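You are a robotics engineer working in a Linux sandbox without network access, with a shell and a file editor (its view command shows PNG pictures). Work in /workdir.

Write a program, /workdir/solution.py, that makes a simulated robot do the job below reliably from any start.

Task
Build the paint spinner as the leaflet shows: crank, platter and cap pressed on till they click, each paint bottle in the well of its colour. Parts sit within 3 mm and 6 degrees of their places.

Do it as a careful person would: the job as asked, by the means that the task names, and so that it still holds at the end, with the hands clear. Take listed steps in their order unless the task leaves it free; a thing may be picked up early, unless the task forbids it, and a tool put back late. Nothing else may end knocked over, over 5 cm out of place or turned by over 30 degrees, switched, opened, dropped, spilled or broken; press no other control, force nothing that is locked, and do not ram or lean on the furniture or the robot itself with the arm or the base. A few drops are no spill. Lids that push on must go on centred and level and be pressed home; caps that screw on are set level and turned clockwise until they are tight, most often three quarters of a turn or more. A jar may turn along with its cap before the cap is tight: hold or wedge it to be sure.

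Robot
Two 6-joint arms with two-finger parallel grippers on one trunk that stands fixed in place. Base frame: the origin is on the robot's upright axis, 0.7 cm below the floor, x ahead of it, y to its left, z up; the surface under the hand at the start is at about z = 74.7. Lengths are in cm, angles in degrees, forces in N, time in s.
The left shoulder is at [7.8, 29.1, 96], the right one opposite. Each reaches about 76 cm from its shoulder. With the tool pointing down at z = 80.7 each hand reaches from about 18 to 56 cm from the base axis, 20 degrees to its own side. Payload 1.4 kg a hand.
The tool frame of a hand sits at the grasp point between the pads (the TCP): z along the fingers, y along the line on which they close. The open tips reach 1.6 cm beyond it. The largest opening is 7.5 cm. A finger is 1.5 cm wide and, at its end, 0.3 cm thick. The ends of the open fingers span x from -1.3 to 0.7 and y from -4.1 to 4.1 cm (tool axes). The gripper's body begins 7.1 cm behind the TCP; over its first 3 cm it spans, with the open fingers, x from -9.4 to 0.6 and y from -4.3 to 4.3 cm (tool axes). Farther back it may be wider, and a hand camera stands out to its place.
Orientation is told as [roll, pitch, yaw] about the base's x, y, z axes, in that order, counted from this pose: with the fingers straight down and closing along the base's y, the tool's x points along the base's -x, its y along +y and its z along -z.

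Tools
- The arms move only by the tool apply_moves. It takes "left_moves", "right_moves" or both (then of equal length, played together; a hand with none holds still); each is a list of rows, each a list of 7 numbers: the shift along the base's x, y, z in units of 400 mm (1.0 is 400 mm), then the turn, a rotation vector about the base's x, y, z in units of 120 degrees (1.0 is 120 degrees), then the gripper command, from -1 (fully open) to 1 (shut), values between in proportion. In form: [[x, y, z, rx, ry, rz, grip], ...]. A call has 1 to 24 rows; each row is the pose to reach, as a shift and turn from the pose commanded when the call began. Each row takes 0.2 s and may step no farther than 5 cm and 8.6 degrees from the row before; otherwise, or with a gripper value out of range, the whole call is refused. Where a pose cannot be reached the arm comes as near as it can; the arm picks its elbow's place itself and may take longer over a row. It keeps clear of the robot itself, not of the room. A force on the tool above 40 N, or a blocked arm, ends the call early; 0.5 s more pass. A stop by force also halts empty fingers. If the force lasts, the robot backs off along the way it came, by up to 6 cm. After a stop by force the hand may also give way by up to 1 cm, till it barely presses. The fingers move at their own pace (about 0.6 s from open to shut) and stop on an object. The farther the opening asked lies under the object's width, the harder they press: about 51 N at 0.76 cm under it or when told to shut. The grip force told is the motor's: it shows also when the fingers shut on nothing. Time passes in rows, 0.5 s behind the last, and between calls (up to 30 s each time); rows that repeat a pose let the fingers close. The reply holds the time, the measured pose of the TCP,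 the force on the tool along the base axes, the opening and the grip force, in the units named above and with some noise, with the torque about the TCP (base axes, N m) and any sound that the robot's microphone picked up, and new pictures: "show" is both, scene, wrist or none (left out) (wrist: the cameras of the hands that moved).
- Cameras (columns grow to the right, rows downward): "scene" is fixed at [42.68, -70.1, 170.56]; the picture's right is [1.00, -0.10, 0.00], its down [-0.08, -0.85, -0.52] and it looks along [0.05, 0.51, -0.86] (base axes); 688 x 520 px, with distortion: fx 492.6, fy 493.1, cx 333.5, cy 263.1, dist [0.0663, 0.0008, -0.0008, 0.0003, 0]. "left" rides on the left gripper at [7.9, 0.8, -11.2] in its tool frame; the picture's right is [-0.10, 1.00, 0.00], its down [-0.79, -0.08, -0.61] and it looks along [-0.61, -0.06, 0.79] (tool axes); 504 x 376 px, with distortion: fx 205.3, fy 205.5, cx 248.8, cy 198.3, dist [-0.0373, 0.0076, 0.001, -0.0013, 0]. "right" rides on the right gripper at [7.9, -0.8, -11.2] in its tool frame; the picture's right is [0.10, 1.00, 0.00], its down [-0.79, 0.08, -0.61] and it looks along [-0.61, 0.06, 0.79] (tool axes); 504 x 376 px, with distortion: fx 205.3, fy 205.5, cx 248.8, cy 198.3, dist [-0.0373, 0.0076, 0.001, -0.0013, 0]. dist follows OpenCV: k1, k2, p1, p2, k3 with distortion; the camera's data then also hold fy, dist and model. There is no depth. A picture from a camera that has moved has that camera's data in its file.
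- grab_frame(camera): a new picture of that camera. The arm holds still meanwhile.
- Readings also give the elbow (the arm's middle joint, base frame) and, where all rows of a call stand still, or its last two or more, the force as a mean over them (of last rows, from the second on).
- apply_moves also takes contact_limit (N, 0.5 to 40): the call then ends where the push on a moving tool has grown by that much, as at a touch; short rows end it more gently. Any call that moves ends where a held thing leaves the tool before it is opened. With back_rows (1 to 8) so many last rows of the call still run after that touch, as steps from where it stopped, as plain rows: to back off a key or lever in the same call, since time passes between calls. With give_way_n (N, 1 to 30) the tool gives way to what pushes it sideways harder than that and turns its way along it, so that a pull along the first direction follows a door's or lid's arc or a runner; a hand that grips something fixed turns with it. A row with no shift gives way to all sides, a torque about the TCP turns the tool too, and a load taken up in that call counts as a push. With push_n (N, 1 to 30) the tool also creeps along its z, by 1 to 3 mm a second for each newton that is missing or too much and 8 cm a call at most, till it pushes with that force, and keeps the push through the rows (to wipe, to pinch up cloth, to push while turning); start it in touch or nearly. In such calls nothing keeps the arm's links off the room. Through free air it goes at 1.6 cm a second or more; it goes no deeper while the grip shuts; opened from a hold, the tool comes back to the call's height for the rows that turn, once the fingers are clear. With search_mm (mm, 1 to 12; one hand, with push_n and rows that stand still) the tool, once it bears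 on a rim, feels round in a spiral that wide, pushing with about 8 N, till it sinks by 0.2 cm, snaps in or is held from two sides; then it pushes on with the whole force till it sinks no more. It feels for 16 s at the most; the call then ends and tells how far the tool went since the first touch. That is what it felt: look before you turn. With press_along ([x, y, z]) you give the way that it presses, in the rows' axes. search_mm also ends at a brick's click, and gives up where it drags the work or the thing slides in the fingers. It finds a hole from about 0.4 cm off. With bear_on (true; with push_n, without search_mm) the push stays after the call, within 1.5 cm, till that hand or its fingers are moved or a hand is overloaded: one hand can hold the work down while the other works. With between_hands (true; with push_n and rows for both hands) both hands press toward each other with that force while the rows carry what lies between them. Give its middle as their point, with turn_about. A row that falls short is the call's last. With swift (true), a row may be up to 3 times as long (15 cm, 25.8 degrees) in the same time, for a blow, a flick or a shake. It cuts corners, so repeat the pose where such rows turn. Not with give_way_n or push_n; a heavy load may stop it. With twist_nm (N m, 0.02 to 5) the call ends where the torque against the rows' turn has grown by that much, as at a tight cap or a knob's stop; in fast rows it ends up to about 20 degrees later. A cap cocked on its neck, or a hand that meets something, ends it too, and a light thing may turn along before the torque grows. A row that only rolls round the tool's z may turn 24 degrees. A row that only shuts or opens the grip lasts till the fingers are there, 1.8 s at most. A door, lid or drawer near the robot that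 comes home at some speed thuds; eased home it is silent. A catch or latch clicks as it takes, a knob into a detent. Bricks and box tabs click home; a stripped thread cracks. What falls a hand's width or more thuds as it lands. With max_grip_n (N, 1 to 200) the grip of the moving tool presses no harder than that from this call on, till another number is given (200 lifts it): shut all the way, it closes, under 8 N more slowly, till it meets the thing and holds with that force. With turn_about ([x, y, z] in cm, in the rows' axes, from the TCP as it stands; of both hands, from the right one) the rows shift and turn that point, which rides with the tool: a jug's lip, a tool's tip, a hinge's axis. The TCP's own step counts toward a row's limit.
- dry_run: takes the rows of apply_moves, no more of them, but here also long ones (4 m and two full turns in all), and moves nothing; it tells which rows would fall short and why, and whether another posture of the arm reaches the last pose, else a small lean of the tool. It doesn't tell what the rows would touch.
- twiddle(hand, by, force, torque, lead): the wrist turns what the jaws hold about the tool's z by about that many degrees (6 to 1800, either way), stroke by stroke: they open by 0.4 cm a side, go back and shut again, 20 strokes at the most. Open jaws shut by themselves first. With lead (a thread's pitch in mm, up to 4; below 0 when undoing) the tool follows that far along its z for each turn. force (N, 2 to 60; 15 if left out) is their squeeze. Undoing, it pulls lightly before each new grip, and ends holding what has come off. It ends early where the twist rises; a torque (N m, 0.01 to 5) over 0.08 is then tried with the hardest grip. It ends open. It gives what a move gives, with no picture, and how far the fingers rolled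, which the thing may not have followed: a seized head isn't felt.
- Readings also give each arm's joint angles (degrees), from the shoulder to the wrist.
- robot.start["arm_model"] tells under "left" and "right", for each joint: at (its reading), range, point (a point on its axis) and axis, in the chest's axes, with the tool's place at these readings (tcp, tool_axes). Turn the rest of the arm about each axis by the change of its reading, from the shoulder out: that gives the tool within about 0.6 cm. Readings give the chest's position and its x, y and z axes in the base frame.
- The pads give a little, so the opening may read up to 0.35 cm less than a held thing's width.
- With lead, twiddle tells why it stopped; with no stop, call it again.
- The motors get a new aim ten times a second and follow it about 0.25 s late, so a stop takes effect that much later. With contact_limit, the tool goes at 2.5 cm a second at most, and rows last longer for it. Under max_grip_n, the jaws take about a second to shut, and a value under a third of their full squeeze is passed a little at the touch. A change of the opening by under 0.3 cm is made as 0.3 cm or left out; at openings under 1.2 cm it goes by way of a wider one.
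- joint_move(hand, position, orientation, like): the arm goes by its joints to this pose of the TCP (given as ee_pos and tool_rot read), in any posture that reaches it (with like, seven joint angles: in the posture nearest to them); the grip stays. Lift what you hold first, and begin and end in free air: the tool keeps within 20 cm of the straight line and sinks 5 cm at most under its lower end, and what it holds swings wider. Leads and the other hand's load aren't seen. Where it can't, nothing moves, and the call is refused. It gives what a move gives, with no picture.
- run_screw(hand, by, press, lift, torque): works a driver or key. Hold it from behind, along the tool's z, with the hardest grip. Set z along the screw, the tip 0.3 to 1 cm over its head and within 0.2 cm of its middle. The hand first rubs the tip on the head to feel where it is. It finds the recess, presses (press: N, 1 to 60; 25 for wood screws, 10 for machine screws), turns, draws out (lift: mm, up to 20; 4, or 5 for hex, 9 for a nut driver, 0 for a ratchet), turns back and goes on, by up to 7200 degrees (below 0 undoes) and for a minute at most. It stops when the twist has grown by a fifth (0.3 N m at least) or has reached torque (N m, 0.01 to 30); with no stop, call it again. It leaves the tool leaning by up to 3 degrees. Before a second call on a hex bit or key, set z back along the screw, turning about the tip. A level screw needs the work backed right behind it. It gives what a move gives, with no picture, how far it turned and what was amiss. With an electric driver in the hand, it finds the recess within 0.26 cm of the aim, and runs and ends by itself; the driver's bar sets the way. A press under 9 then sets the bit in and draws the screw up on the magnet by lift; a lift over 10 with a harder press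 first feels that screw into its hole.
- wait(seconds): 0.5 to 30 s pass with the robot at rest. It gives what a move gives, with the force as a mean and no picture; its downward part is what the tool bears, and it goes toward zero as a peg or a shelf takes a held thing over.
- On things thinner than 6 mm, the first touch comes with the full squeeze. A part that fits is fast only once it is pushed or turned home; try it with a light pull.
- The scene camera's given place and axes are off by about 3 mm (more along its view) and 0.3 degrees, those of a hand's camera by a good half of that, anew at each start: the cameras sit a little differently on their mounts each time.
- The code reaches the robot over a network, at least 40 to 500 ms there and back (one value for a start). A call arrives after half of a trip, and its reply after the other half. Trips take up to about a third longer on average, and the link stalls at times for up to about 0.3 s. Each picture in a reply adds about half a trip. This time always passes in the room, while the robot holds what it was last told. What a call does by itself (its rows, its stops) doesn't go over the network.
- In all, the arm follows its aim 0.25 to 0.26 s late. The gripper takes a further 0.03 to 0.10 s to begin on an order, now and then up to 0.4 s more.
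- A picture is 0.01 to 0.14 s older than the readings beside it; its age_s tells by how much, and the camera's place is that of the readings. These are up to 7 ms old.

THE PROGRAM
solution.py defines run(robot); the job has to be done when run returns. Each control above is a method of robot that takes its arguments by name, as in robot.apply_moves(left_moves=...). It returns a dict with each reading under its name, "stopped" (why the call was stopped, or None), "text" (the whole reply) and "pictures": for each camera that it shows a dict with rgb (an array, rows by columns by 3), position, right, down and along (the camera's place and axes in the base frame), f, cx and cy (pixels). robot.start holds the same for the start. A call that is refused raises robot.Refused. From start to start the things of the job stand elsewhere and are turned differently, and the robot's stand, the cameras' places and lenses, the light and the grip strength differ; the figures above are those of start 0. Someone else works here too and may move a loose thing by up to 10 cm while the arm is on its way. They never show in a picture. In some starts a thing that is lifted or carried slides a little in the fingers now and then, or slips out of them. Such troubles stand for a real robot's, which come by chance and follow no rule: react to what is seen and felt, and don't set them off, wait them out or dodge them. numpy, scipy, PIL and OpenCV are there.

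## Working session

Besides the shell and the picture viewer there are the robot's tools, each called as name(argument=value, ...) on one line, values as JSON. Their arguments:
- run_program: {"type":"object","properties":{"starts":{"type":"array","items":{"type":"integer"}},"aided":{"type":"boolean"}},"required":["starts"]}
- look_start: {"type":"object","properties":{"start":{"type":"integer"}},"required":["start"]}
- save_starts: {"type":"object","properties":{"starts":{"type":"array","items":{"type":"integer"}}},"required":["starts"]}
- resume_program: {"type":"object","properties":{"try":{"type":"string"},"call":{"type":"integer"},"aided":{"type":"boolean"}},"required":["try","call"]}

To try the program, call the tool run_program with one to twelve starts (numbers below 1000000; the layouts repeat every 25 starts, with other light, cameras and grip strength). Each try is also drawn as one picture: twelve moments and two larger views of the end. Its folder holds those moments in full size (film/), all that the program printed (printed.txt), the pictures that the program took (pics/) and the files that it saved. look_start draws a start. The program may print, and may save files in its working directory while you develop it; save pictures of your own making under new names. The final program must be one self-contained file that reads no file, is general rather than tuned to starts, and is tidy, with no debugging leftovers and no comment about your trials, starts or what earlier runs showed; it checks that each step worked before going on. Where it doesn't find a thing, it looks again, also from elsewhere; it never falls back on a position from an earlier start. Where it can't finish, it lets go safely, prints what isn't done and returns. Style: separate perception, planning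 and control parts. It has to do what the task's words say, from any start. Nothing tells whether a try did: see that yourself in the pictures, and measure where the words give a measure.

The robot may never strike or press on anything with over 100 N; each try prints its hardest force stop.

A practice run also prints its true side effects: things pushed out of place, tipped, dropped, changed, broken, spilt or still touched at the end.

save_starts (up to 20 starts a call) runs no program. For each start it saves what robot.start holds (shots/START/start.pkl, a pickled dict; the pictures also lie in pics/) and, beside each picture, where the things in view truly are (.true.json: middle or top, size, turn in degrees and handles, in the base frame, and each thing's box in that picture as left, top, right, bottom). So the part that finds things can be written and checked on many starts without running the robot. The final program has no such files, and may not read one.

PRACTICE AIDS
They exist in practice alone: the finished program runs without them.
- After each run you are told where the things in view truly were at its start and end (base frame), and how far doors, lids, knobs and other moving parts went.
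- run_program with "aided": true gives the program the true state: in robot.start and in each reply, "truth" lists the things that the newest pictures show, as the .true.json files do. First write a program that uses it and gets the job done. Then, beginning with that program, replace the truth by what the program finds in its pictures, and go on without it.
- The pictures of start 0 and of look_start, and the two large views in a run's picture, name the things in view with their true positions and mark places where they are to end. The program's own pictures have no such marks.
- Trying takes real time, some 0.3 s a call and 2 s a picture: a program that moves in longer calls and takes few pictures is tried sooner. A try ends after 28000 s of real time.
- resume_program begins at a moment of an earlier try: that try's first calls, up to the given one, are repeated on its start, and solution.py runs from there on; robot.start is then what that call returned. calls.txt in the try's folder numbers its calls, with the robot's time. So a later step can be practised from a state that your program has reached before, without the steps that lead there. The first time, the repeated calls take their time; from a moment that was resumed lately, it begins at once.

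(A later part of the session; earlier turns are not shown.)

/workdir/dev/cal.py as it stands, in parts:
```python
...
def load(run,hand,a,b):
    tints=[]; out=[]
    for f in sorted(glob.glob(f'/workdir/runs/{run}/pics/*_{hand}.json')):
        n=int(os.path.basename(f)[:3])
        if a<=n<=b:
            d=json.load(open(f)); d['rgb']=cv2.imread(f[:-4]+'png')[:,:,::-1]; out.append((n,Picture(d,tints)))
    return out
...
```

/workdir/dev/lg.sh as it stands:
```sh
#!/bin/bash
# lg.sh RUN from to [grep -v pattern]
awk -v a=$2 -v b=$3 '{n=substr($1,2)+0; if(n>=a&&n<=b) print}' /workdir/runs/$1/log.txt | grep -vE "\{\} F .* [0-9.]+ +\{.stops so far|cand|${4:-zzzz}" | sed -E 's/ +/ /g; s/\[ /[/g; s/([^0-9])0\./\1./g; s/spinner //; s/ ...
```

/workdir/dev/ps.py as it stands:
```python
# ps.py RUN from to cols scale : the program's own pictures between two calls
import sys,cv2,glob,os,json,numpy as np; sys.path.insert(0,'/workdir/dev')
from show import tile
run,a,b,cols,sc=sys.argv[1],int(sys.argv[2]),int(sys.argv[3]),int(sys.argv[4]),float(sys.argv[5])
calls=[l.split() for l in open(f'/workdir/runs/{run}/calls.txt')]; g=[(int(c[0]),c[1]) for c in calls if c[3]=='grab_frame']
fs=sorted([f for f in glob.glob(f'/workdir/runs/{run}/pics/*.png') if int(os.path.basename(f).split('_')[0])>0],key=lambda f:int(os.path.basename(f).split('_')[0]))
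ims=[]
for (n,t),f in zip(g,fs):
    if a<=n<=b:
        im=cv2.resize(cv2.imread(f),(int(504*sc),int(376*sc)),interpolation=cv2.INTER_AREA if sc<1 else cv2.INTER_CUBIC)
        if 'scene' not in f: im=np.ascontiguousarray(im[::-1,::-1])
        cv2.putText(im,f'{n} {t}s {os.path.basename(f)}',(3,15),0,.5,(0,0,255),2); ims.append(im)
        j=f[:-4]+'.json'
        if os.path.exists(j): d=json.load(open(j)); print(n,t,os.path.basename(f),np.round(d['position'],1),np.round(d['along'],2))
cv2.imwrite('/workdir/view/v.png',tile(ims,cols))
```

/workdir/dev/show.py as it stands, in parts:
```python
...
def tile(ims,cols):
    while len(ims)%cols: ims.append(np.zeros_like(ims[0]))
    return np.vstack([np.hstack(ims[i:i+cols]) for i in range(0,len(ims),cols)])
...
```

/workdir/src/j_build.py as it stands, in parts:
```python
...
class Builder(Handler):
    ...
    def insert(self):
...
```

resume_program(try="058_start1009", call=529, aided=true)

```text
start 1009: the program crashed; ended at 885 s after 3 calls; force stops 0; side effects: spin red paint on the floor; picture: runs/059_start1009/film.png
truly, at the start (base frame, cm): spinner base middle [51.3, 15.5, 76.5], turned -89.0 degrees; red gear middle [70.9, 3.3, 76.7], turned -57.0 degrees; yellow gear middle [57.8, -40.5, 74.8], turned -65.0 degrees; blue gear middle [64.2, -26.7, 77.1], turned -138.0 degrees; gear bridge middle [52.0, -15.2, 76.3], turned -84.0 degrees; splash guard middle [51.1, 59.8, 76.5], turned -158.0 degrees; round card middle [42.3, 43.0, 76.5], turned -92.0 degrees; red paint bottle middle [32.8, -16.0, 77.6], turned -126.0 degrees; yellow paint bottle middle [37.3, 0.4, 77.6], turned 98.0 degrees; blue paint bottle middle [35.6, -25.6, 77.6], turned 34.0 degrees; orange crank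 middle [41.1, -10.8, 75.2], turned -9.0 degrees; black platter middle [55.3, 42.6, 76.0], turned -92.0 degrees; purple cap middle [30.5, 29.0, 74.8], turned -98.0 degrees; gear board middle [52.5, -15.2, 74.6], turned -84.0 degrees
truly, at the end (base frame, cm): spinner base middle [51.3, 15.5, 76.5], turned -89.0 degrees; red gear middle [53.7, 21.6, 78.8], turned -73.0 degrees; yellow gear middle [53.8, 17.0, 76.9], turned 174.0 degrees; blue gear middle [53.9, 10.1, 78.4], turned 40.0 degrees; gear bridge middle [53.8, 14.8, 79.3], turned -89.0 degrees; splash guard middle [53.6, 21.7, 81.3], turned 147.0 degrees; round card middle [53.7, 21.5, 82.7], turned -92.0 degrees; red paint bottle middle [6.4, -38.0, 1.9], turned 177.0 degrees; yellow paint bottle middle [37.3, 0.4, 77.6], turned 98.0 degrees; blue paint bottle middle [33.5, -17.3, 74.9], turned 139.0 degrees; orange crank middle [53.8, 8.8, 82.2], turned -92.0 degrees; black platter middle [53.7, 21.6, 82.7], turned -125.0 degrees; purple cap middle [53.7, 21.6, 84.1], turned -52.0 degrees; gear board middle [52.4, -15.2, 74.6], turned -84.0 degrees; bowl board middle [48.5, 49.6, 75.4], turned -92.0 degrees
time: 883.9
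left_ee_pos: [20.26, 54.97, 102.31]
left_tool_rot: [0.2, -24.8, 60.5]
left_ft_force: [0.3, 1.7, 1.8]
left_moment: [-0.01, 0.01, 0.04]
left_finger_gap: 3.57
left_grasp_force: 0.0
left_joint angles: [-60.1, -9.2, 0.0, 104.0, 60.4, 90.3, 0.3]
left_elbow: [4.9, 28.1, 122.07]
right_ee_pos: [45.52, -11.22, 93.13]
right_tool_rot: [-2.4, -17.9, 25.1]
right_ft_force: [-0.4, -0.5, 0.9]
right_moment: [-0.03, -0.02, -0.04]
right_finger_gap: 0.54
right_grasp_force: 0.0
right_joint angles: [26.3, 30.5, 0.0, 76.4, 55.2, 92.8, 1.2]
right_elbow: [19.8, -23.19, 118.7]
right joints allow a turn about the tool's z of: [120.0, -120.0]
chest position: [-0.01, 0.02, 96.0]
chest axes: [[1.0, 0.0, 0.0], [0.0, 1.0, 0.0], [0.0, 0.0, 1.0]]
heard: thud
stopped in row 11 (right hand): the held thing left the tool; the commanded pose is now the measured one
[('red paint bottle', [25.2, -16.7, 56.9], 146), ('yellow paint bottle', [37.3, 0.4, 77.6], 0), ('blue paint bottle', [35.8, -19.3, 75.1], 101)] None
[('red paint bottle', [21.4, -17.8, 1.9], 96), ('yellow paint bottle', [37.3, 0.4, 77.6], 0), ('blue paint bottle', [35.6, -19.1, 75.1], 100)] None
Traceback (most recent call last):
  File "solution.py", line 9, in run
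    print(r["time"], [(t["name"], t["centre"], t["tilt"]) for t in r.get("truth", []) if "bottle" in t["name"]], r.get("heard"))
          ~^^^^^^^^
KeyError: 'time'
```

```bash
cd /workdir && cp final_058.py solution.py && md5sum solution.py
```

```text
dd1b6a4ed9247169cafda649a545d3a8  solution.py
```

```bash
cd /workdir/runs && for p in $(ls | cut -d_ -f1 | sort -u); do n=$(ls -d ${p}_* | wc -l); [ $n -ge 4 ] && for d in ${p}_*; do [ -f $d/log.txt ] && { s=$(grep -E "left the tool|slipped" $d/log.txt | head -1 | cut -c1-14); [ -n "$s" ] && { c=$(echo $s | sed 's/\[//' | cut -d' ' -f1); part=$(awk -v c=$c '{n=substr($1,2)+0; if(n<=c && $3=="=====") p=$4" "$5} END{print p}' $d/log.txt); echo "$d $c $part x$(grep -c 'left the tool' $d/log.txt) | $(tail -1 $d/printed.txt | cut -c1-50)"; }; }; done; [ $n -ge 4 ] && echo "-- run $p: $n tries"; done
```

```text
-- run 010: 6 tries
-- run 017: 6 tries
-- run 025: 6 tries
026_start40 217 orange crank x1 | Not done: orange crank, splash guard, black platte
-- run 026: 8 tries
-- run 028: 8 tries
-- run 029: 10 tries
031_start14 481 yellow paint x1 | The paint spinner is built.
031_start20 301 black platter x1 | The paint spinner is built.
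031_start8 463 yellow paint x2 | The paint spinner is built.
031_start9 439 blue paint x2 | Not done: blue paint bottle, yellow paint bottle, 
-- run 031: 8 tries
035_start55 473 yellow paint x1 | The paint spinner is built.
035_start59 125 yellow gear x1 | The paint spinner is built.
-- run 035: 10 tries
041_start66 257 orange crank x2 | The paint spinner is built.
-- run 041: 10 tries
-- run 044: 6 tries
-- run 055: 5 tries
-- run 057: 12 tries
-- run 058: 12 tries
```

```bash
cd /workdir && for x in 031_start9:439 031_start14:481 031_start8:463 035_start55:473 035_start59:125 031_start20:301; do r=${x%:*}; c=${x#*:}; echo "## $r  $(grep -o 'squeeze=[0-9]*' runs/$r/solution.py | head -1)"; dev/lg.sh $r $((c-4)) $((c+1)) "zzz" 200; done
```

```text
## 031_start9  squeeze=20
[438] . r 3 [. . .] {'max_grip_n': 20} F [3.3, .7, .3] gap 2.86 17.20 
[439] . r 6 [.02 -.01 3.02] {} F [-1.7, -.5, -1.8] gap 1.97 .00 row 6 (right hand): the held thing left the tool; the commanded pose is now the measured o 
[440] fit#155 held.8 blue paint bottle .30 115 err [.76 -.33 3.62] tilt 16.7/5 yaw .0
[440] fit#156 held3.0 blue paint bottle .34 113 err [.68 -.48 3.75] tilt 17.6/5 yaw -.0
[440] TROUBLE the blue paint bottle is not seen in the hand
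## 031_start14  squeeze=20
[478] . r 3 [. . .] {'max_grip_n': 20} F [.8, .3, 2.1] gap 2.86 16.60 
[480] fit#177 held.8 yellow paint bottle .78 144 err [-.11 -.46 -.02] tilt 1.8/0 yaw .0
[480] fit#178 held3.0 yellow paint bottle .78 138 err [-.12 -.46 -.02] tilt 1.7/0 yaw .0
[480] held change [-.11 -.06 -.31] [.26 -.02 .56]
[481] . r 17 [-17.31 19.99 2.24] {} F [-1.9, -.8, -.8] gap .00 15.10 row 6 (right hand): the held thing left the tool; the commanded pose is now the measured o 
[481] TROUBLE the yellow paint bottle slipped out of the hand
## 031_start8  squeeze=20
[460] . r 3 [. . .] {'max_grip_n': 20} F [-1.1, -.1, 2.5] gap 2.85 16.70 
[462] fit#185 held.8 yellow paint bottle .71 146 err [-.03 .13 -.15] tilt 1.4/0 yaw -.0
[462] fit#186 held3.0 yellow paint bottle .70 147 err [-.03 .13 -.15] tilt 1.4/0 yaw -.0
[463] . r 18 [11.14 25.01 2.61] {} F [.5, .9, 1.2] gap 1.66 .10 row 13 (right hand): the held thing left the tool; the commanded pose is now the measured {'heard': 'thud'}
[464] TROUBLE the yellow paint bottle slipped out of the hand
## 035_start55  squeeze=38
[470] . r 3 [. . .] {'max_grip_n': 38} F [-.9, 1.2, -.2] gap 2.86 37.00 
[472] fit#181 held.8 yellow paint bottle .93 150 at [35.8 -51.3 78.15] tilt 91.2
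[472] held change [-.12 .04 .08] [-3.24 -1.06 -.64]
[473] . r 24 [7.08 15.55 3.85] {} F [-.3, -.3, -.5] gap .00 27.30 row 8 (right hand): the held thing left the tool; the commanded pose is now the measured o {'heard': 'thud'}
[473] TROUBLE a part slipped out of the right hand
## 035_start59  squeeze=38
[122] . l 3 [. . .] {'max_grip_n': 200} F [-1.7, 1.1, 1.5] gap 1.67 56.40 
[124] fit#31 held.8 yellow gear .97 111 at [36. 8.62 77.95] tilt .7
[124] held change [-.09 -.08 -.11] [.38 -.1 .25]
[125] . l 17 [24.27 7.72 3.6 ] {} F [2.1, -.6, -.4] gap .00 42.70 row 9 (left hand): the held thing left the tool; the commanded pose is now the measured on {'heard': 'thud'}
[125] TROUBLE a part slipped out of the left hand
## 031_start20  squeeze=20
[300] . l 3 [. . .] {'max_grip_n': 200} F [.0, -.3, .0] gap 1.09 50.00 
[301] . l 5 [-.03 -.01 2.92] {} F [1.1, -.6, -.8] gap .00 35.10 row 5 (left hand): the held thing left the tool; the commanded pose is now the measured on 
[302] TROUBLE the black platter slipped out of the hand
```

run_program(starts=[1017,1018,1019,1020,1021,1022,1023,1024,1025,1026,1027,1028])

```text
start 1017: the program ran to its end; ended at 902 s after 525 calls; force stops 0; side effects: none; picture: runs/060_start1017/film.png
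truly, at the start (base frame, cm): spinner base middle [55.3, 0.3, 77.6], turned -99.0 degrees; red gear middle [39.3, 2.3, 77.9], turned 153.0 degrees; yellow gear middle [62.7, -23.7, 76.6], turned -82.0 degrees; blue gear middle [62.2, -41.1, 78.0], turned 56.0 degrees; gear bridge middle [46.7, -30.4, 77.5], turned -96.0 degrees; splash guard middle [56.9, 43.6, 77.7], turned -89.0 degrees; round card middle [46.3, 27.9, 77.7], turned -99.0 degrees; red paint bottle middle [39.1, -38.8, 79.6], turned 65.0 degrees; yellow paint bottle middle [43.4, -52.1, 78.8], turned -148.0 degrees; blue paint bottle middle [30.6, -26.2, 78.8], turned 17.0 degrees; orange crank middle [31.5, -33.8, 76.0], turned 176.0 degrees; black platter middle [59.1, 25.9, 77.2], turned -99.0 degrees; purple cap middle [41.3, 8.5, 75.9], turned 170.0 degrees; gear board middle [47.2, -30.5, 75.7], turned -96.0 degrees
truly, at the end (base frame, cm): spinner base middle [55.3, 0.3, 77.6], turned -99.0 degrees; blue gear middle [56.9, -5.5, 79.6], turned -129.0 degrees; gear bridge middle [57.7, -0.9, 80.5], turned -99.0 degrees; splash guard middle [58.7, 5.8, 82.5], turned -91.0 degrees; round card middle [58.8, 5.8, 83.8], turned -170.0 degrees; red paint bottle middle [49.1, 0.2, 80.8], turned 121.0 degrees; yellow paint bottle middle [48.2, -4.7, 80.8], turned -76.0 degrees; blue paint bottle middle [47.5, -9.6, 80.8], turned 27.0 degrees; orange crank middle [56.6, -6.8, 83.4], turned -102.0 degrees; black platter middle [58.8, 5.8, 83.9], turned -141.0 degrees; purple cap middle [58.8, 5.8, 85.3], turned -167.0 degrees
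The paint spinner is built.

start 1018: the program ran to its end; ended at 827 s after 499 calls; force stops 0; side effects: none; picture: runs/060_start1018/film.png
truly, at the start (base frame, cm): spinner base middle [48.3, 15.8, 77.6], turned -91.0 degrees; red gear middle [62.8, -1.0, 77.8], turned 99.0 degrees; yellow gear middle [57.5, -12.4, 76.5], turned -48.0 degrees; blue gear middle [63.2, -32.7, 77.4], turned 96.0 degrees; gear bridge middle [42.0, -13.5, 77.4], turned -90.0 degrees; splash guard middle [54.8, 62.0, 77.4], turned 108.0 degrees; round card middle [40.0, 40.4, 77.6], turned -95.0 degrees; red paint bottle middle [33.3, -31.8, 78.7], turned 139.0 degrees; yellow paint bottle middle [25.9, -6.3, 78.7], turned 171.0 degrees; blue paint bottle middle [33.6, 7.4, 78.7], turned -7.0 degrees; orange crank middle [30.7, -26.9, 76.0], turned -116.0 degrees; black platter middle [52.6, 44.2, 77.1], turned 1.0 degrees; purple cap middle [30.1, 21.2, 75.9], turned -3.0 degrees; bowl board middle [46.6, 46.7, 76.5], turned -95.0 degrees; gear board middle [42.5, -13.5, 75.7], turned -90.0 degrees
truly, at the end (base frame, cm): spinner base middle [48.3, 15.8, 77.6], turned -91.0 degrees; yellow gear middle [50.8, 17.2, 78.0], turned -175.0 degrees; blue gear middle [50.7, 10.3, 79.5], turned -97.0 degrees; gear bridge middle [50.8, 15.0, 80.4], turned -91.0 degrees; splash guard middle [50.8, 21.8, 82.4], turned 85.0 degrees; round card middle [50.8, 21.7, 83.8], turned -81.0 degrees; red paint bottle middle [42.0, 14.9, 80.7], turned -144.0 degrees; yellow paint bottle middle [42.0, 9.8, 80.7], turned 148.0 degrees; blue paint bottle middle [41.9, 4.9, 80.7], turned -14.0 degrees; orange crank middle [50.7, 9.0, 83.3], turned -90.0 degrees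; black platter middle [50.8, 21.8, 83.8], turned -24.0 degrees; purple cap middle [50.8, 21.8, 85.2], turned 7.0 degrees; bowl board middle [46.6, 46.7, 76.5], turned -95.0 degrees
The paint spinner is built.

start 1019: the program ran to its end; ended at 927 s after 515 calls; force stops 0; side effects: none; picture: runs/060_start1019/film.png
truly, at the start (base frame, cm): spinner base middle [46.9, 0.6, 77.9], turned -94.0 degrees; red gear middle [43.9, -48.4, 78.1], turned 83.0 degrees; yellow gear middle [51.4, -29.9, 77.0], turned -95.0 degrees; blue gear middle [50.2, -38.9, 78.5], turned -95.0 degrees; gear bridge middle [41.9, -30.6, 77.7], turned -95.0 degrees; splash guard middle [53.6, 47.1, 77.9], turned 63.0 degrees; round card middle [43.6, 26.2, 77.9], turned -88.0 degrees; red paint bottle middle [28.3, -48.3, 79.0], turned 108.0 degrees; yellow paint bottle middle [46.2, -55.4, 79.0], turned 78.0 degrees; blue paint bottle middle [25.6, -24.1, 79.0], turned -127.0 degrees; orange crank middle [60.4, -25.1, 75.8], turned -90.0 degrees; black platter middle [56.6, 26.6, 77.4], turned -88.0 degrees; purple cap middle [62.0, 10.6, 76.2], turned 159.0 degrees; gear board middle [42.4, -30.7, 75.9], turned -95.0 degrees; bowl board middle [49.4, 33.2, 76.8], turned -88.0 degrees
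truly, at the end (base frame, cm): spinner base middle [46.9, 0.6, 77.9], turned -94.0 degrees; blue gear middle [49.0, -5.1, 79.8], turned 164.0 degrees; gear bridge middle [49.4, -0.4, 80.7], turned -94.0 degrees; splash guard middle [49.9, 6.4, 82.7], turned -3.0 degrees; round card middle [49.8, 6.3, 84.0], turned -99.0 degrees; yellow paint bottle middle [40.3, -5.0, 81.0], turned 151.0 degrees; blue paint bottle middle [39.9, -9.9, 81.0], turned -116.0 degrees; orange crank middle [49.0, -6.4, 83.6], turned -93.0 degrees; black platter middle [49.8, 6.4, 84.1], turned -110.0 degrees; purple cap middle [49.8, 6.4, 85.5], turned -165.0 degrees; bowl board middle [49.4, 33.2, 76.8], turned -88.0 degrees
The paint spinner is built.

start 1020: the program ran to its end; ended at 1098 s after 596 calls; force stops 0; side effects: none; picture: runs/060_start1020/film.png
truly, at the start (base frame, cm): spinner base middle [55.9, 11.1, 76.1], turned -91.0 degrees; red gear middle [45.8, -14.8, 77.1], turned 105.0 degrees; yellow gear middle [68.2, -20.1, 75.0], turned -158.0 degrees; blue gear middle [42.1, -33.8, 76.5], turned 72.0 degrees; gear bridge middle [52.8, -19.1, 75.9], turned -88.0 degrees; splash guard middle [64.0, 59.4, 76.0], turned -86.0 degrees; round card middle [45.5, 39.8, 76.1], turned -97.0 degrees; red paint bottle middle [72.9, -32.6, 74.5], turned 87.0 degrees; yellow paint bottle middle [34.6, -14.8, 74.5], turned 92.0 degrees; blue paint bottle middle [55.8, -37.5, 77.2], turned -170.0 degrees; orange crank middle [35.6, 0.2, 74.0], turned -157.0 degrees; black platter middle [63.1, 37.5, 75.6], turned 0.0 degrees; purple cap middle [41.3, 14.7, 74.4], turned -26.0 degrees; gear board middle [53.3, -19.1, 74.1], turned -88.0 degrees
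truly, at the end (base frame, cm): spinner base middle [55.9, 11.1, 76.1], turned -91.0 degrees; blue gear middle [58.3, 5.6, 78.0], turned 8.0 degrees; gear bridge middle [58.4, 10.2, 78.9], turned -91.0 degrees; splash guard middle [58.6, 17.0, 80.9], turned -97.0 degrees; round card middle [58.5, 17.0, 82.2], turned -149.0 degrees; red paint bottle middle [49.7, 10.3, 79.2], turned -27.0 degrees; yellow paint bottle middle [49.5, 5.3, 79.2], turned -177.0 degrees; blue paint bottle middle [49.4, 0.2, 79.2], turned -123.0 degrees; orange crank middle [58.2, 4.3, 81.8], turned -93.0 degrees; black platter middle [58.5, 17.1, 82.3], turned -34.0 degrees; purple cap middle [58.5, 17.1, 83.7], turned -17.0 degrees; bowl board middle [52.3, 45.8, 75.0], turned -97.0 degrees
The paint spinner is built.

start 1021: the program ran to its end; ended at 832 s after 507 calls; force stops 0; side effects: none; picture: runs/060_start1021/film.png
truly, at the start (base frame, cm): spinner base middle [48.2, -2.2, 77.7], turned -95.0 degrees; red gear middle [33.3, 3.4, 77.9], turned -111.0 degrees; yellow gear middle [26.4, -40.8, 76.4], turned -112.0 degrees; blue gear middle [57.7, -26.1, 78.3], turned -124.0 degrees; gear bridge middle [43.2, -30.7, 77.5], turned -96.0 degrees; splash guard middle [56.8, 45.3, 77.7], turned 170.0 degrees; round card middle [46.1, 24.4, 77.7], turned -86.0 degrees; red paint bottle middle [32.3, -6.8, 78.8], turned -36.0 degrees; yellow paint bottle middle [23.3, -28.9, 76.1], turned -97.0 degrees; blue paint bottle middle [33.4, -12.6, 78.8], turned 142.0 degrees; orange crank middle [33.0, 12.4, 75.6], turned -27.0 degrees; black platter middle [63.4, 22.7, 77.2], turned 129.0 degrees; purple cap middle [34.0, 38.1, 76.0], turned -99.0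 degrees; bowl board middle [51.7, 31.6, 76.6], turned -86.0 degrees; gear board middle [43.7, -30.8, 75.7], turned -96.0 degrees
truly, at the end (base frame, cm): spinner base middle [48.2, -2.2, 77.7], turned -95.0 degrees; yellow gear middle [50.8, -0.9, 78.1], turned -124.0 degrees; blue gear middle [50.2, -7.8, 79.6], turned 108.0 degrees; gear bridge middle [50.7, -3.2, 80.5], turned -95.0 degrees; splash guard middle [51.4, 3.5, 82.5], turned 126.0 degrees; round card middle [51.2, 3.5, 83.8], turned -151.0 degrees; red paint bottle middle [41.9, -2.6, 80.8], turned -26.0 degrees; yellow paint bottle middle [41.6, -7.6, 80.8], turned 96.0 degrees; blue paint bottle middle [41.0, -12.6, 80.8], turned 133.0 degrees; orange crank middle [50.1, -9.2, 83.4], turned -96.0 degrees; black platter middle [51.3, 3.6, 83.9], turned 99.0 degrees; purple cap middle [51.3, 3.6, 85.3], turned -150.0 degrees; gear board middle [43.7, -30.8, 75.7], turned -96.0 degrees
The paint spinner is built.

start 1022: the program ran to its end; ended at 820 s after 468 calls; force stops 0; side effects: none; picture: runs/060_start1022/film.png
truly, at the start (base frame, cm): spinner base middle [49.8, 2.8, 76.1], turned -93.0 degrees; red gear middle [33.2, 0.6, 76.4], turned -177.0 degrees; yellow gear middle [62.6, -18.5, 74.9], turned -87.0 degrees; blue gear middle [32.1, -41.5, 76.7], turned 90.0 degrees; gear bridge middle [45.7, -27.8, 76.0], turned -90.0 degrees; splash guard middle [53.6, 45.8, 76.2], turned 12.0 degrees; round card middle [42.0, 29.2, 76.1], turned -85.0 degrees; red paint bottle middle [67.2, -33.2, 77.3], turned -92.0 degrees; yellow paint bottle middle [59.1, -49.4, 77.3], turned -1.0 degrees; blue paint bottle middle [64.5, -37.8, 74.5], turned -89.0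 degrees; orange crank middle [32.5, -16.7, 74.7], turned 0.0 degrees; black platter middle [54.9, 30.3, 75.7], turned -85.0 degrees; purple cap middle [29.7, 35.5, 74.4], turned 132.0 degrees; gear board middle [46.2, -27.8, 74.2], turned -90.0 degrees; bowl board middle [47.3, 36.5, 75.1], turned -85.0 degrees
truly, at the end (base frame, cm): spinner base middle [49.7, 2.8, 76.1], turned -93.0 degrees; yellow gear middle [52.3, 4.1, 76.5], turned 108.0 degrees; blue gear middle [52.0, -2.8, 78.1], turned -41.0 degrees; gear bridge middle [52.2, 1.9, 79.0], turned -93.0 degrees; splash guard middle [52.5, 8.6, 81.0], turned -35.0 degrees; round card middle [52.5, 8.7, 82.3], turned -106.0 degrees; red paint bottle middle [43.6, 2.1, 79.3], turned -10.0 degrees; blue paint bottle middle [43.1, -7.9, 79.3], turned -92.0 degrees; orange crank middle [52.0, -4.1, 81.9], turned -92.0 degrees; black platter middle [52.5, 8.7, 82.4], turned -107.0 degrees; purple cap middle [52.5, 8.7, 83.7], turned 42.0 degrees; bowl board middle [47.3, 36.5, 75.1], turned -85.0 degrees
The paint spinner is built.

start 1023: the program ran to its end; ended at 830 s after 558 calls; force stops 0; side effects: none; picture: runs/060_start1023/film.png
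truly, at the start (base frame, cm): spinner base middle [57.9, 13.1, 76.5], turned -89.0 degrees; red gear middle [41.2, 15.5, 76.7], turned -115.0 degrees; yellow gear middle [36.1, -3.5, 75.3], turned -83.0 degrees; blue gear middle [49.5, -38.3, 76.3], turned 174.0 degrees; gear bridge middle [52.2, -16.0, 76.3], turned -88.0 degrees; splash guard middle [52.4, 60.2, 76.5], turned -118.0 degrees; round card middle [45.2, 40.5, 76.5], turned -88.0 degrees; red paint bottle middle [41.4, -12.3, 78.4], turned 123.0 degrees; yellow paint bottle middle [38.3, -35.3, 77.6], turned -153.0 degrees; blue paint bottle middle [71.6, -13.1, 77.6], turned -5.0 degrees; orange crank middle [41.1, 0.8, 74.4], turned 80.0 degrees; black platter middle [58.2, 40.9, 76.0], turned -88.0 degrees; purple cap middle [38.6, 23.2, 74.8], turned -31.0 degrees; gear board middle [52.7, -15.9, 74.6], turned -88.0 degrees
truly, at the end (base frame, cm): spinner base middle [57.9, 13.1, 76.5], turned -89.0 degrees; yellow gear middle [60.3, 14.7, 76.9], turned -152.0 degrees; blue gear middle [60.4, 7.7, 78.4], turned 55.0 degrees; gear bridge middle [60.4, 12.4, 79.3], turned -89.0 degrees; splash guard middle [60.3, 19.1, 81.3], turned -164.0 degrees; round card middle [60.3, 19.1, 82.7], turned -136.0 degrees; red paint bottle middle [51.7, 12.0, 79.6], turned -138.0 degrees; yellow paint bottle middle [51.7, 7.1, 79.6], turned -136.0 degrees; blue paint bottle middle [51.8, 2.1, 79.6], turned 18.0 degrees; orange crank middle [60.5, 6.4, 82.2], turned -89.0 degrees; black platter middle [60.3, 19.2, 82.7], turned -98.0 degrees; purple cap middle [60.3, 19.2, 84.1], turned 2.0 degrees; bowl board middle [51.0, 47.5, 75.4], turned -89.0 degrees
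The paint spinner is built.

start 1024: the program ran to its end; ended at 689 s after 450 calls; force stops 0; side effects: none; picture: runs/060_start1024/film.png
truly, at the start (base frame, cm): spinner base middle [49.2, -4.5, 77.0], turned -87.0 degrees; red gear middle [27.5, -32.9, 77.3], turned 1.0 degrees; yellow gear middle [74.1, -36.2, 75.3], turned 100.0 degrees; blue gear middle [61.6, -46.4, 76.9], turned 173.0 degrees; gear bridge middle [42.9, -34.6, 76.9], turned -93.0 degrees; splash guard middle [59.4, 41.7, 77.1], turned -38.0 degrees; round card middle [42.0, 25.3, 77.1], turned -103.0 degrees; red paint bottle middle [30.2, -13.1, 78.2], turned -25.0 degrees; yellow paint bottle middle [30.8, -40.9, 79.0], turned -5.0 degrees; blue paint bottle middle [45.5, -54.7, 78.2], turned 60.0 degrees; orange crank middle [32.4, -2.8, 75.0], turned 129.0 degrees; black platter middle [58.0, 19.6, 76.6], turned -4.0 degrees; purple cap middle [34.7, 4.5, 75.3], turned -137.0 degrees; gear board middle [43.4, -34.6, 75.1], turned -93.0 degrees; bowl board middle [49.3, 30.6, 76.0], turned -103.0 degrees
truly, at the end (base frame, cm): spinner base middle [49.3, -4.5, 77.0], turned -87.0 degrees; yellow gear middle [51.6, -2.9, 77.4], turned -91.0 degrees; blue gear middle [52.0, -9.8, 79.0], turned 15.0 degrees; gear bridge middle [51.8, -5.1, 79.9], turned -87.0 degrees; splash guard middle [51.4, 1.8, 81.9], turned -81.0 degrees; round card middle [51.4, 1.6, 83.2], turned -110.0 degrees; red paint bottle middle [43.1, -5.8, 80.2], turned -12.0 degrees; orange crank middle [52.2, -11.1, 82.8], turned -85.0 degrees; black platter middle [51.4, 1.7, 83.3], turned -23.0 degrees; gear board middle [43.4, -34.6, 75.1], turned -93.0 degrees
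The paint spinner is built.

start 1025: the program ran to its end; ended at 888 s after 541 calls; force stops 0; side effects: none; picture: runs/060_start1025/film.png
truly, at the start (base frame, cm): spinner base middle [52.5, 5.3, 76.1], turned -89.0 degrees; red gear middle [77.7, -26.5, 76.4], turned -136.0 degrees; yellow gear middle [42.6, -51.5, 74.4], turned 65.0 degrees; blue gear middle [74.0, -40.8, 76.0], turned 41.0 degrees; gear bridge middle [48.7, -24.8, 76.0], turned -84.0 degrees; splash guard middle [45.7, 44.9, 76.2], turned -84.0 degrees; round card middle [35.0, 31.0, 76.2], turned -84.0 degrees; red paint bottle middle [42.3, -23.8, 78.1], turned -173.0 degrees; yellow paint bottle middle [59.8, -27.0, 78.1], turned 23.0 degrees; blue paint bottle middle [36.4, 4.9, 77.3], turned 145.0 degrees; orange crank middle [34.3, -27.0, 74.4], turned 83.0 degrees; black platter middle [50.8, 30.5, 75.7], turned 77.0 degrees; purple cap middle [32.0, 15.5, 74.4], turned 120.0 degrees; bowl board middle [40.2, 38.4, 75.1], turned -84.0 degrees; gear board middle [49.2, -24.8, 74.2], turned -84.0 degrees
truly, at the end (base frame, cm): spinner base middle [52.6, 5.3, 76.1], turned -89.0 degrees; yellow gear middle [55.0, 6.8, 76.5], turned -40.0 degrees; blue gear middle [55.2, -0.1, 78.1], turned -127.0 degrees; gear bridge middle [55.1, 4.6, 79.0], turned -89.0 degrees; splash guard middle [54.8, 11.3, 81.0], turned -124.0 degrees; round card middle [54.9, 11.3, 82.3], turned -145.0 degrees; red paint bottle middle [46.5, 4.2, 79.3], turned -132.0 degrees; yellow paint bottle middle [46.5, -0.9, 79.3], turned 71.0 degrees; blue paint bottle middle [46.6, -5.8, 79.3], turned 125.0 degrees; orange crank middle [55.2, -1.4, 81.9], turned -88.0 degrees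; black platter middle [54.9, 11.3, 82.4], turned 43.0 degrees; purple cap middle [54.9, 11.3, 83.8], turned 144.0 degrees; bowl board middle [40.2, 38.4, 75.1], turned -84.0 degrees
The paint spinner is built.

start 1026: the program ran to its end; ended at 857 s after 522 calls; force stops 0; side effects: none; picture: runs/060_start1026/film.png
truly, at the start (base frame, cm): spinner base middle [46.9, 1.9, 76.6], turned -86.0 degrees; red gear middle [37.9, -36.2, 77.6], turned -38.0 degrees; yellow gear middle [60.2, -23.4, 75.7], turned -12.0 degrees; blue gear middle [55.5, -36.6, 77.2], turned -88.0 degrees; gear bridge middle [46.2, -29.4, 76.4], turned -88.0 degrees; splash guard middle [54.5, 48.8, 76.6], turned -159.0 degrees; round card middle [40.3, 26.9, 76.6], turned -80.0 degrees; red paint bottle middle [37.4, -47.4, 77.7], turned 49.0 degrees; yellow paint bottle middle [49.4, -49.7, 77.7], turned 103.0 degrees; blue paint bottle middle [34.7, -12.0, 77.7], turned 100.0 degrees; orange crank middle [30.0, -29.4, 74.5], turned -2.0 degrees; black platter middle [66.9, 31.9, 75.3], turned -16.0 degrees; purple cap middle [30.6, 38.1, 75.7], turned 11.0 degrees; bowl board middle [45.0, 34.7, 75.5], turned -80.0 degrees; gear board middle [46.7, -29.4, 74.6], turned -88.0 degrees
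truly, at the end (base frame, cm): spinner base middle [46.9, 1.9, 76.6], turned -86.0 degrees; yellow gear middle [49.2, 3.5, 77.0], turned -142.0 degrees; blue gear middle [49.7, -3.4, 78.5], turned 111.0 degrees; gear bridge middle [49.4, 1.2, 79.4], turned -86.0 degrees; splash guard middle [49.0, 8.0, 81.4], turned 154.0 degrees; round card middle [48.9, 8.0, 82.7], turned -54.0 degrees; red paint bottle middle [40.7, 0.4, 79.7], turned 136.0 degrees; yellow paint bottle middle [41.0, -4.6, 79.7], turned -176.0 degrees; blue paint bottle middle [41.4, -9.6, 79.7], turned 94.0 degrees; orange crank middle [49.7, -4.7, 82.3], turned -89.0 degrees; black platter middle [49.0, 8.0, 82.8], turned -43.0 degrees; purple cap middle [49.0, 8.0, 84.2], turned 142.0 degrees; bowl board middle [45.0, 34.7, 75.5], turned -80.0 degrees
The paint spinner is built.

start 1027: the program ran to its end; ended at 732 s after 450 calls; force stops 0; side effects: none; picture: runs/060_start1027/film.png
truly, at the start (base frame, cm): spinner base middle [53.2, -1.2, 76.5], turned -93.0 degrees; red gear middle [29.7, -23.1, 76.8], turned 105.0 degrees; yellow gear middle [69.3, -20.6, 74.8], turned 129.0 degrees; blue gear middle [62.4, -47.8, 76.9], turned -123.0 degrees; gear bridge middle [48.1, -31.5, 76.4], turned -93.0 degrees; splash guard middle [60.6, 42.7, 76.6], turned 0.0 degrees; round card middle [47.5, 23.7, 76.6], turned -90.0 degrees; red paint bottle middle [36.7, -22.1, 78.5], turned 73.0 degrees; yellow paint bottle middle [43.0, -49.1, 77.7], turned -101.0 degrees; blue paint bottle middle [37.0, -1.4, 77.7], turned -13.0 degrees; orange crank middle [33.6, -14.4, 74.5], turned 60.0 degrees; black platter middle [35.4, 8.5, 75.3], turned 170.0 degrees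; purple cap middle [49.5, 34.4, 75.6], turned -172.0 degrees; bowl board middle [53.5, 30.5, 75.5], turned -90.0 degrees; gear board middle [48.6, -31.5, 74.6], turned -93.0 degrees
truly, at the end (base frame, cm): spinner base middle [53.2, -1.2, 76.5], turned -93.0 degrees; blue gear middle [55.4, -6.8, 78.5], turned 91.0 degrees; gear bridge middle [55.7, -2.2, 79.4], turned -93.0 degrees; splash guard middle [56.0, 4.6, 81.4], turned -19.0 degrees; round card middle [56.0, 4.6, 82.7], turned -129.0 degrees; red paint bottle middle [47.0, -2.0, 79.7], turned 111.0 degrees; yellow paint bottle middle [46.7, -7.0, 79.7], turned -20.0 degrees; blue paint bottle middle [46.4, -11.9, 79.7], turned -26.0 degrees; orange crank middle [55.3, -8.1, 82.3], turned -97.0 degrees; black platter middle [56.0, 4.6, 82.8], turned 169.0 degrees; purple cap middle [56.0, 4.6, 84.2], turned 165.0 degrees
The paint spinner is built.

start 1028: the program ran to its end; ended at 813 s after 485 calls; force stops 0; side effects: none; picture: runs/060_start1028/film.png
truly, at the start (base frame, cm): spinner base middle [45.4, 9.3, 77.4], turned -85.0 degrees; red gear middle [31.5, 2.0, 77.6], turned -6.0 degrees; yellow gear middle [56.5, -16.4, 76.4], turned 58.0 degrees; blue gear middle [51.6, -27.6, 78.0], turned -84.0 degrees; gear bridge middle [41.9, -21.0, 77.2], turned -84.0 degrees; splash guard middle [39.2, 53.5, 77.4], turned 8.0 degrees; round card middle [29.8, 33.2, 77.4], turned -82.0 degrees; red paint bottle middle [24.0, 1.7, 78.5], turned -80.0 degrees; yellow paint bottle middle [42.3, -38.7, 78.5], turned -137.0 degrees; blue paint bottle middle [64.9, -28.0, 78.5], turned 133.0 degrees; orange crank middle [27.3, -18.8, 75.7], turned -171.0 degrees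; black platter middle [42.6, 35.0, 76.9], turned -82.0 degrees; purple cap middle [59.2, 39.4, 75.7], turned 31.0 degrees; gear board middle [42.4, -21.0, 75.4], turned -84.0 degrees; bowl board middle [34.8, 40.7, 76.3], turned -82.0 degrees
truly, at the end (base frame, cm): spinner base middle [45.4, 9.3, 77.4], turned -85.0 degrees; blue gear middle [48.3, 4.0, 79.3], turned 81.0 degrees; gear bridge middle [48.0, 8.7, 80.2], turned -85.0 degrees; splash guard middle [47.4, 15.4, 82.2], turned -48.0 degrees; round card middle [47.4, 15.4, 83.5], turned 145.0 degrees; red paint bottle middle [39.3, 7.8, 80.5], turned -104.0 degrees; yellow paint bottle middle [39.7, 2.7, 80.5], turned -69.0 degrees; blue paint bottle middle [40.2, -2.2, 80.5], turned 170.0 degrees; orange crank middle [48.4, 2.7, 83.1], turned -86.0 degrees; black platter middle [47.4, 15.4, 83.6], turned -108.0 degrees; purple cap middle [47.4, 15.4, 85.0], turned -17.0 degrees; bowl board middle [34.8, 40.7, 76.3], turned -82.0 degrees
The paint spinner is built.
```

```bash
cd /workdir && python3 - <<'E'
import sys,cv2,glob,os,numpy as np; sys.path.insert(0,'dev')
from show import tile
ims=[]
for s in (1019,1022,1024):
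    fs=sorted(glob.glob(f'runs/060_start{s}/pics/*.png'),key=lambda f:int(os.path.basename(f).split('_')[0]))
    film=sorted(glob.glob(f'runs/060_start{s}/film/*'))
    print(s,[os.path.basename(f) for f in film[-3:]],os.path.basename(fs[-1]))
    a=np.ascontiguousarray(cv2.resize(cv2.imread(fs[-1]),(670,500),interpolation=cv2.INTER_CUBIC)[::-1,::-1])
    b=cv2.resize(cv2.imread([f for f in film if f.endswith(('png','jpg'))][-1]),(670,500),interpolation=cv2.INTER_CUBIC)
    for im in (a,b): cv2.putText(im,str(s),(5,20),0,.7,(0,0,255),2); ims.append(im)
cv2.imwrite('view/v.png',tile(ims,2))
E
```

```text
1019 ['09_686s.png', '10_806s.png', '11_927s.png'] 565_right.png
1022 ['09_614s.png', '10_723s.png', '11_820s.png'] 518_right.png
1024 ['09_438s.png', '10_577s.png', '11_689s.png'] 495_right.png
```

View /workdir/view/v.png

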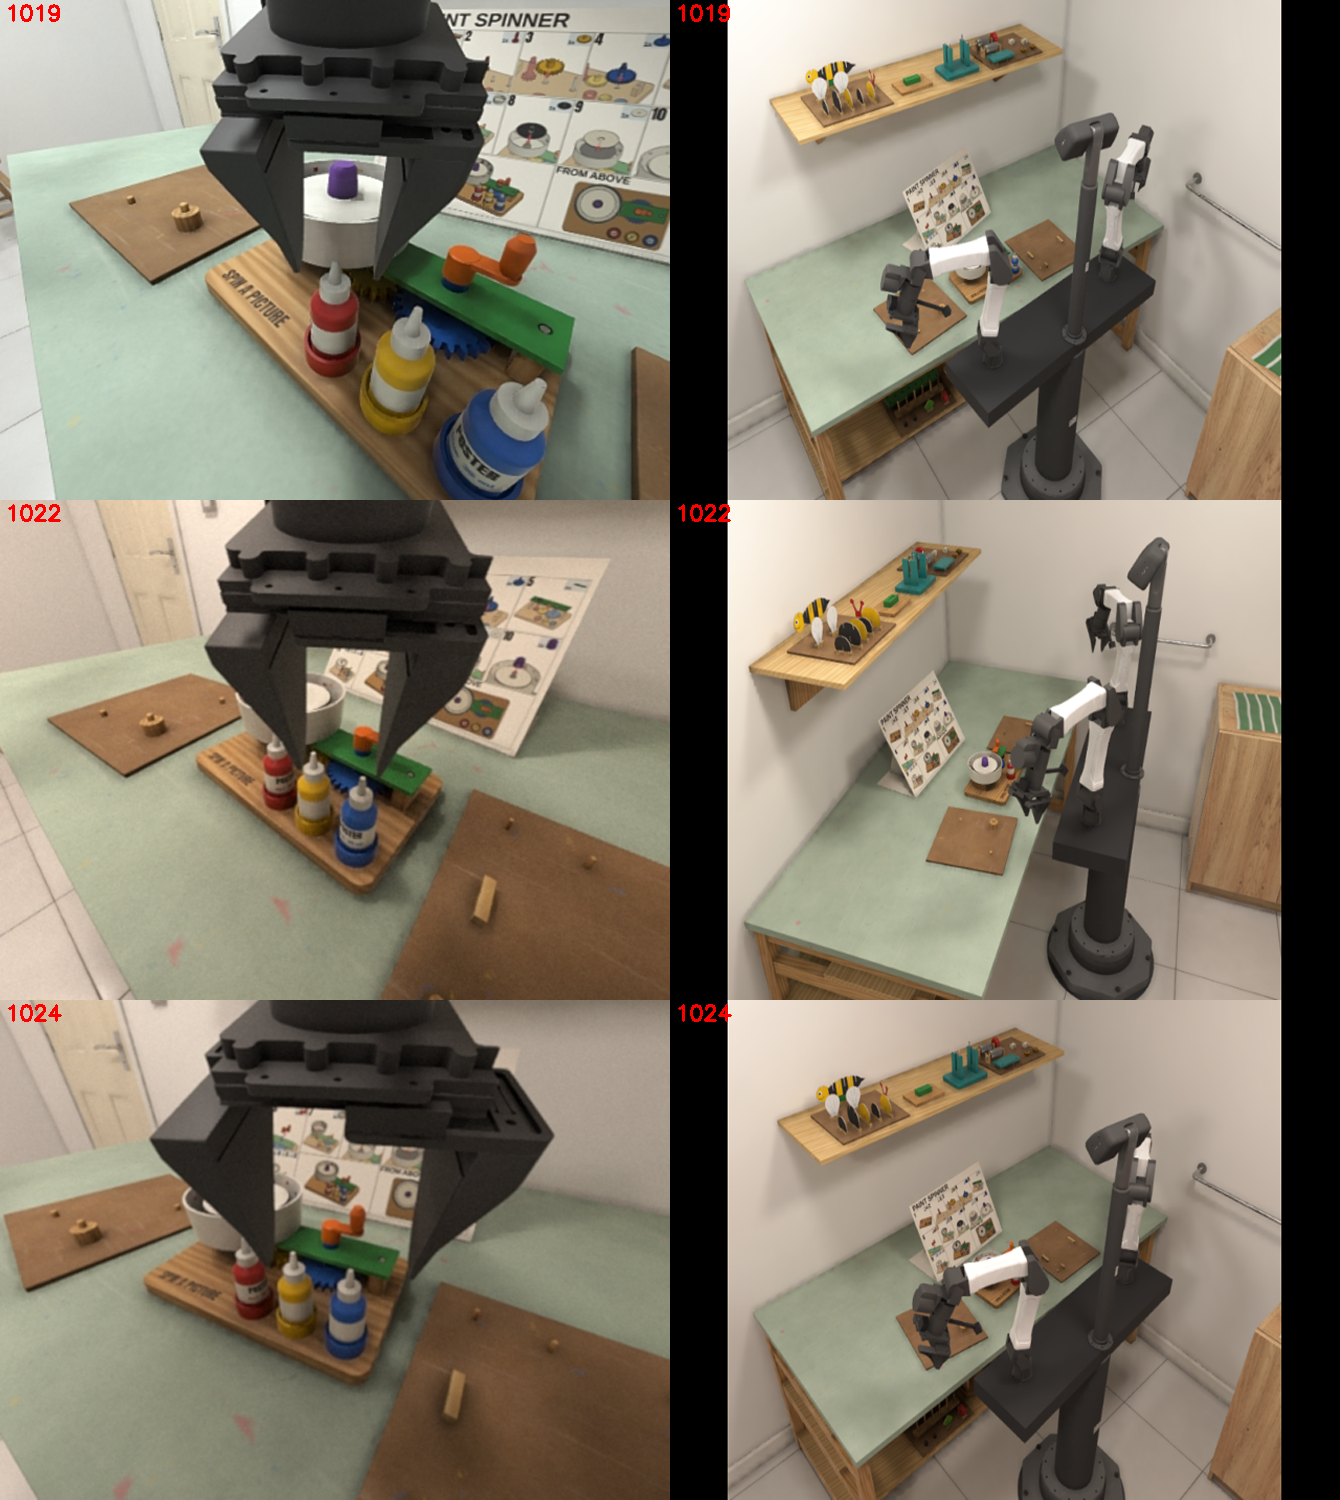

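```bash
cd /workdir && python3 - <<'E'
import glob,os,json,numpy as np
for d in sorted(glob.glob('runs/058_*')+glob.glob('runs/060_*')):
    if '1009' in d: continue
    calls=[l.split() for l in open(d+'/calls.txt')]; g=[(int(c[0]),float(c[1])) for c in calls if c[3]=='grab_frame']
    fs=sorted([f for f in glob.glob(d+'/pics/*.png') if int(os.path.basename(f).split('_')[0])>0],key=lambda f:int(os.path.basename(f).split('_')[0]))
    out=[]
    for (n,t),f in zip(g,fs):
        j=f[:-4]+'.json'
        if not os.path.exists(j): out.append(f'{n}S'); continue
        z=json.load(open(j))['position'][2]
        if 56<n<len(calls)-14 and z>104.0: out.append(f'{n}:{z:.0f}')
    print(d[5:],len(calls),len(g),' '.join(out))
E
python3 dev/ps.py 060_start1024 435 450 3 0.8 | cut -c1-40
```

```text
058_start1005 487 116 
058_start1006 603 135 70:105 549:106
058_start1007 496 118 
058_start1008 490 120 
058_start1010 502 129 58:108 60:110 62:105 64:104 66:107 68:109
058_start1011 497 120 
058_start1012 457 120 58:108 60:110 62:105 64:105 66:108 68:110
058_start1013 523 122 
058_start1014 488 118 
058_start1015 585 141 58:109 60:105 62:105 64:107 66:109 69:108 71:109 73:105 75:105 77:109 79:109
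058_start1016 532 121 356:107 358:105
060_start1017 525 128 152:106 182:106
060_start1018 499 123 
060_start1019 515 130 58:110 60:107 62:107 64:110 66:110 69:109 71:110 73:106 75:106 77:109 79:110
060_start1020 596 130 
060_start1021 507 121 
060_start1022 468 116 
060_start1023 558 133 58:107 60:109 62:105 64:104 66:107 68:109
060_start1024 450 119 
060_start1025 541 128 
060_start1026 522 125 
060_start1027 450 115 
060_start1028 485 120 184:105
436 673.8 481_right.png [ 37.1 -16.5  87
439 677.6 485_right.png [ 37.2 -16.5  92
440 677.7 486_right.png [ 37.2 -16.5  92
443 681.8 489_right.png [ 43.7 -16.8  96
444 682.0 490_right.png [ 43.7 -16.8  96
445 682.1 491_right.png [ 43.7 -16.8  96
447 684.5 493_right.png [ 28.6 -21.8  97
448 684.7 494_right.png [ 28.6 -21.8  97
449 684.9 495_right.png [ 28.6 -21.8  97
```

View /workdir/view/v.png

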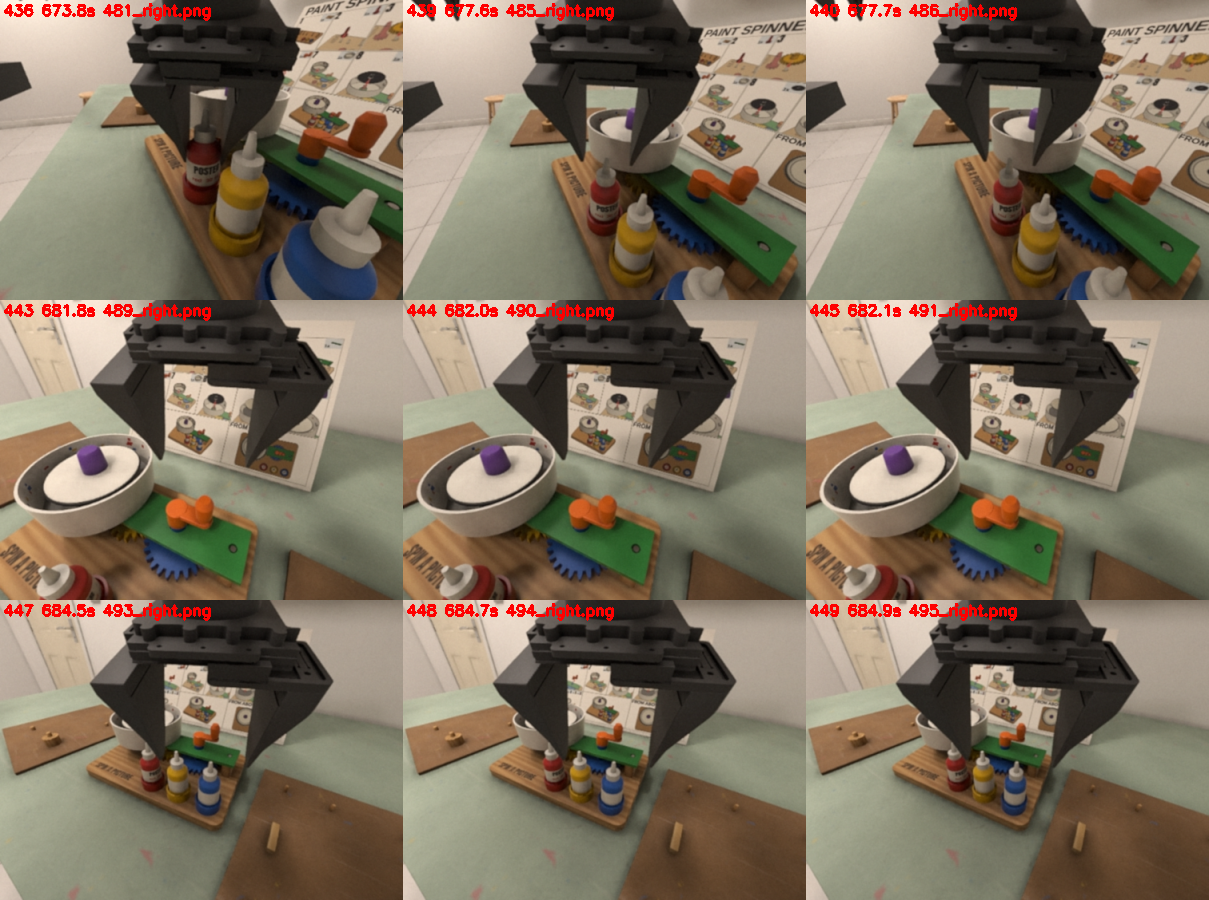

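```bash
cd /workdir && cat > dev/pm.py <<'E'
import sys,cv2,glob,os,numpy as np; sys.path.insert(0,'/workdir/dev')
from show import tile
ims=[]
for a in sys.argv[1:]:
    s,c=a.split(':'); d=[x for x in glob.glob(f'/workdir/runs/*_start{s}') if x.split('/')[-1][:3] in('058','060')][0]
    g=[int(l.split()[0]) for l in open(d+'/calls.txt') if 'grab' in l]
    fs=sorted([f for f in glob.glob(d+'/pics/*.png') if int(os.path.basename(f).split('_')[0])>0],key=lambda f:int(os.path.basename(f).split('_')[0]))
    k=g.index(int(c))
    for i in range(k-2,k+2):
        im=np.ascontiguousarray(cv2.resize(cv2.imread(fs[i]),(378,282),interpolation=cv2.INTER_AREA)[::-1,::-1]); cv2.putText(im,f'{s}:{g[i]}',(3,15),0,.5,(0,0,255),2); ims.append(im)
cv2.imwrite('/workdir/view/v.png',tile(ims,4))
E
python3 dev/pm.py 1006:70 1006:549 1016:356 1017:152 1017:182 1028:184
```

```text
(no output)
```

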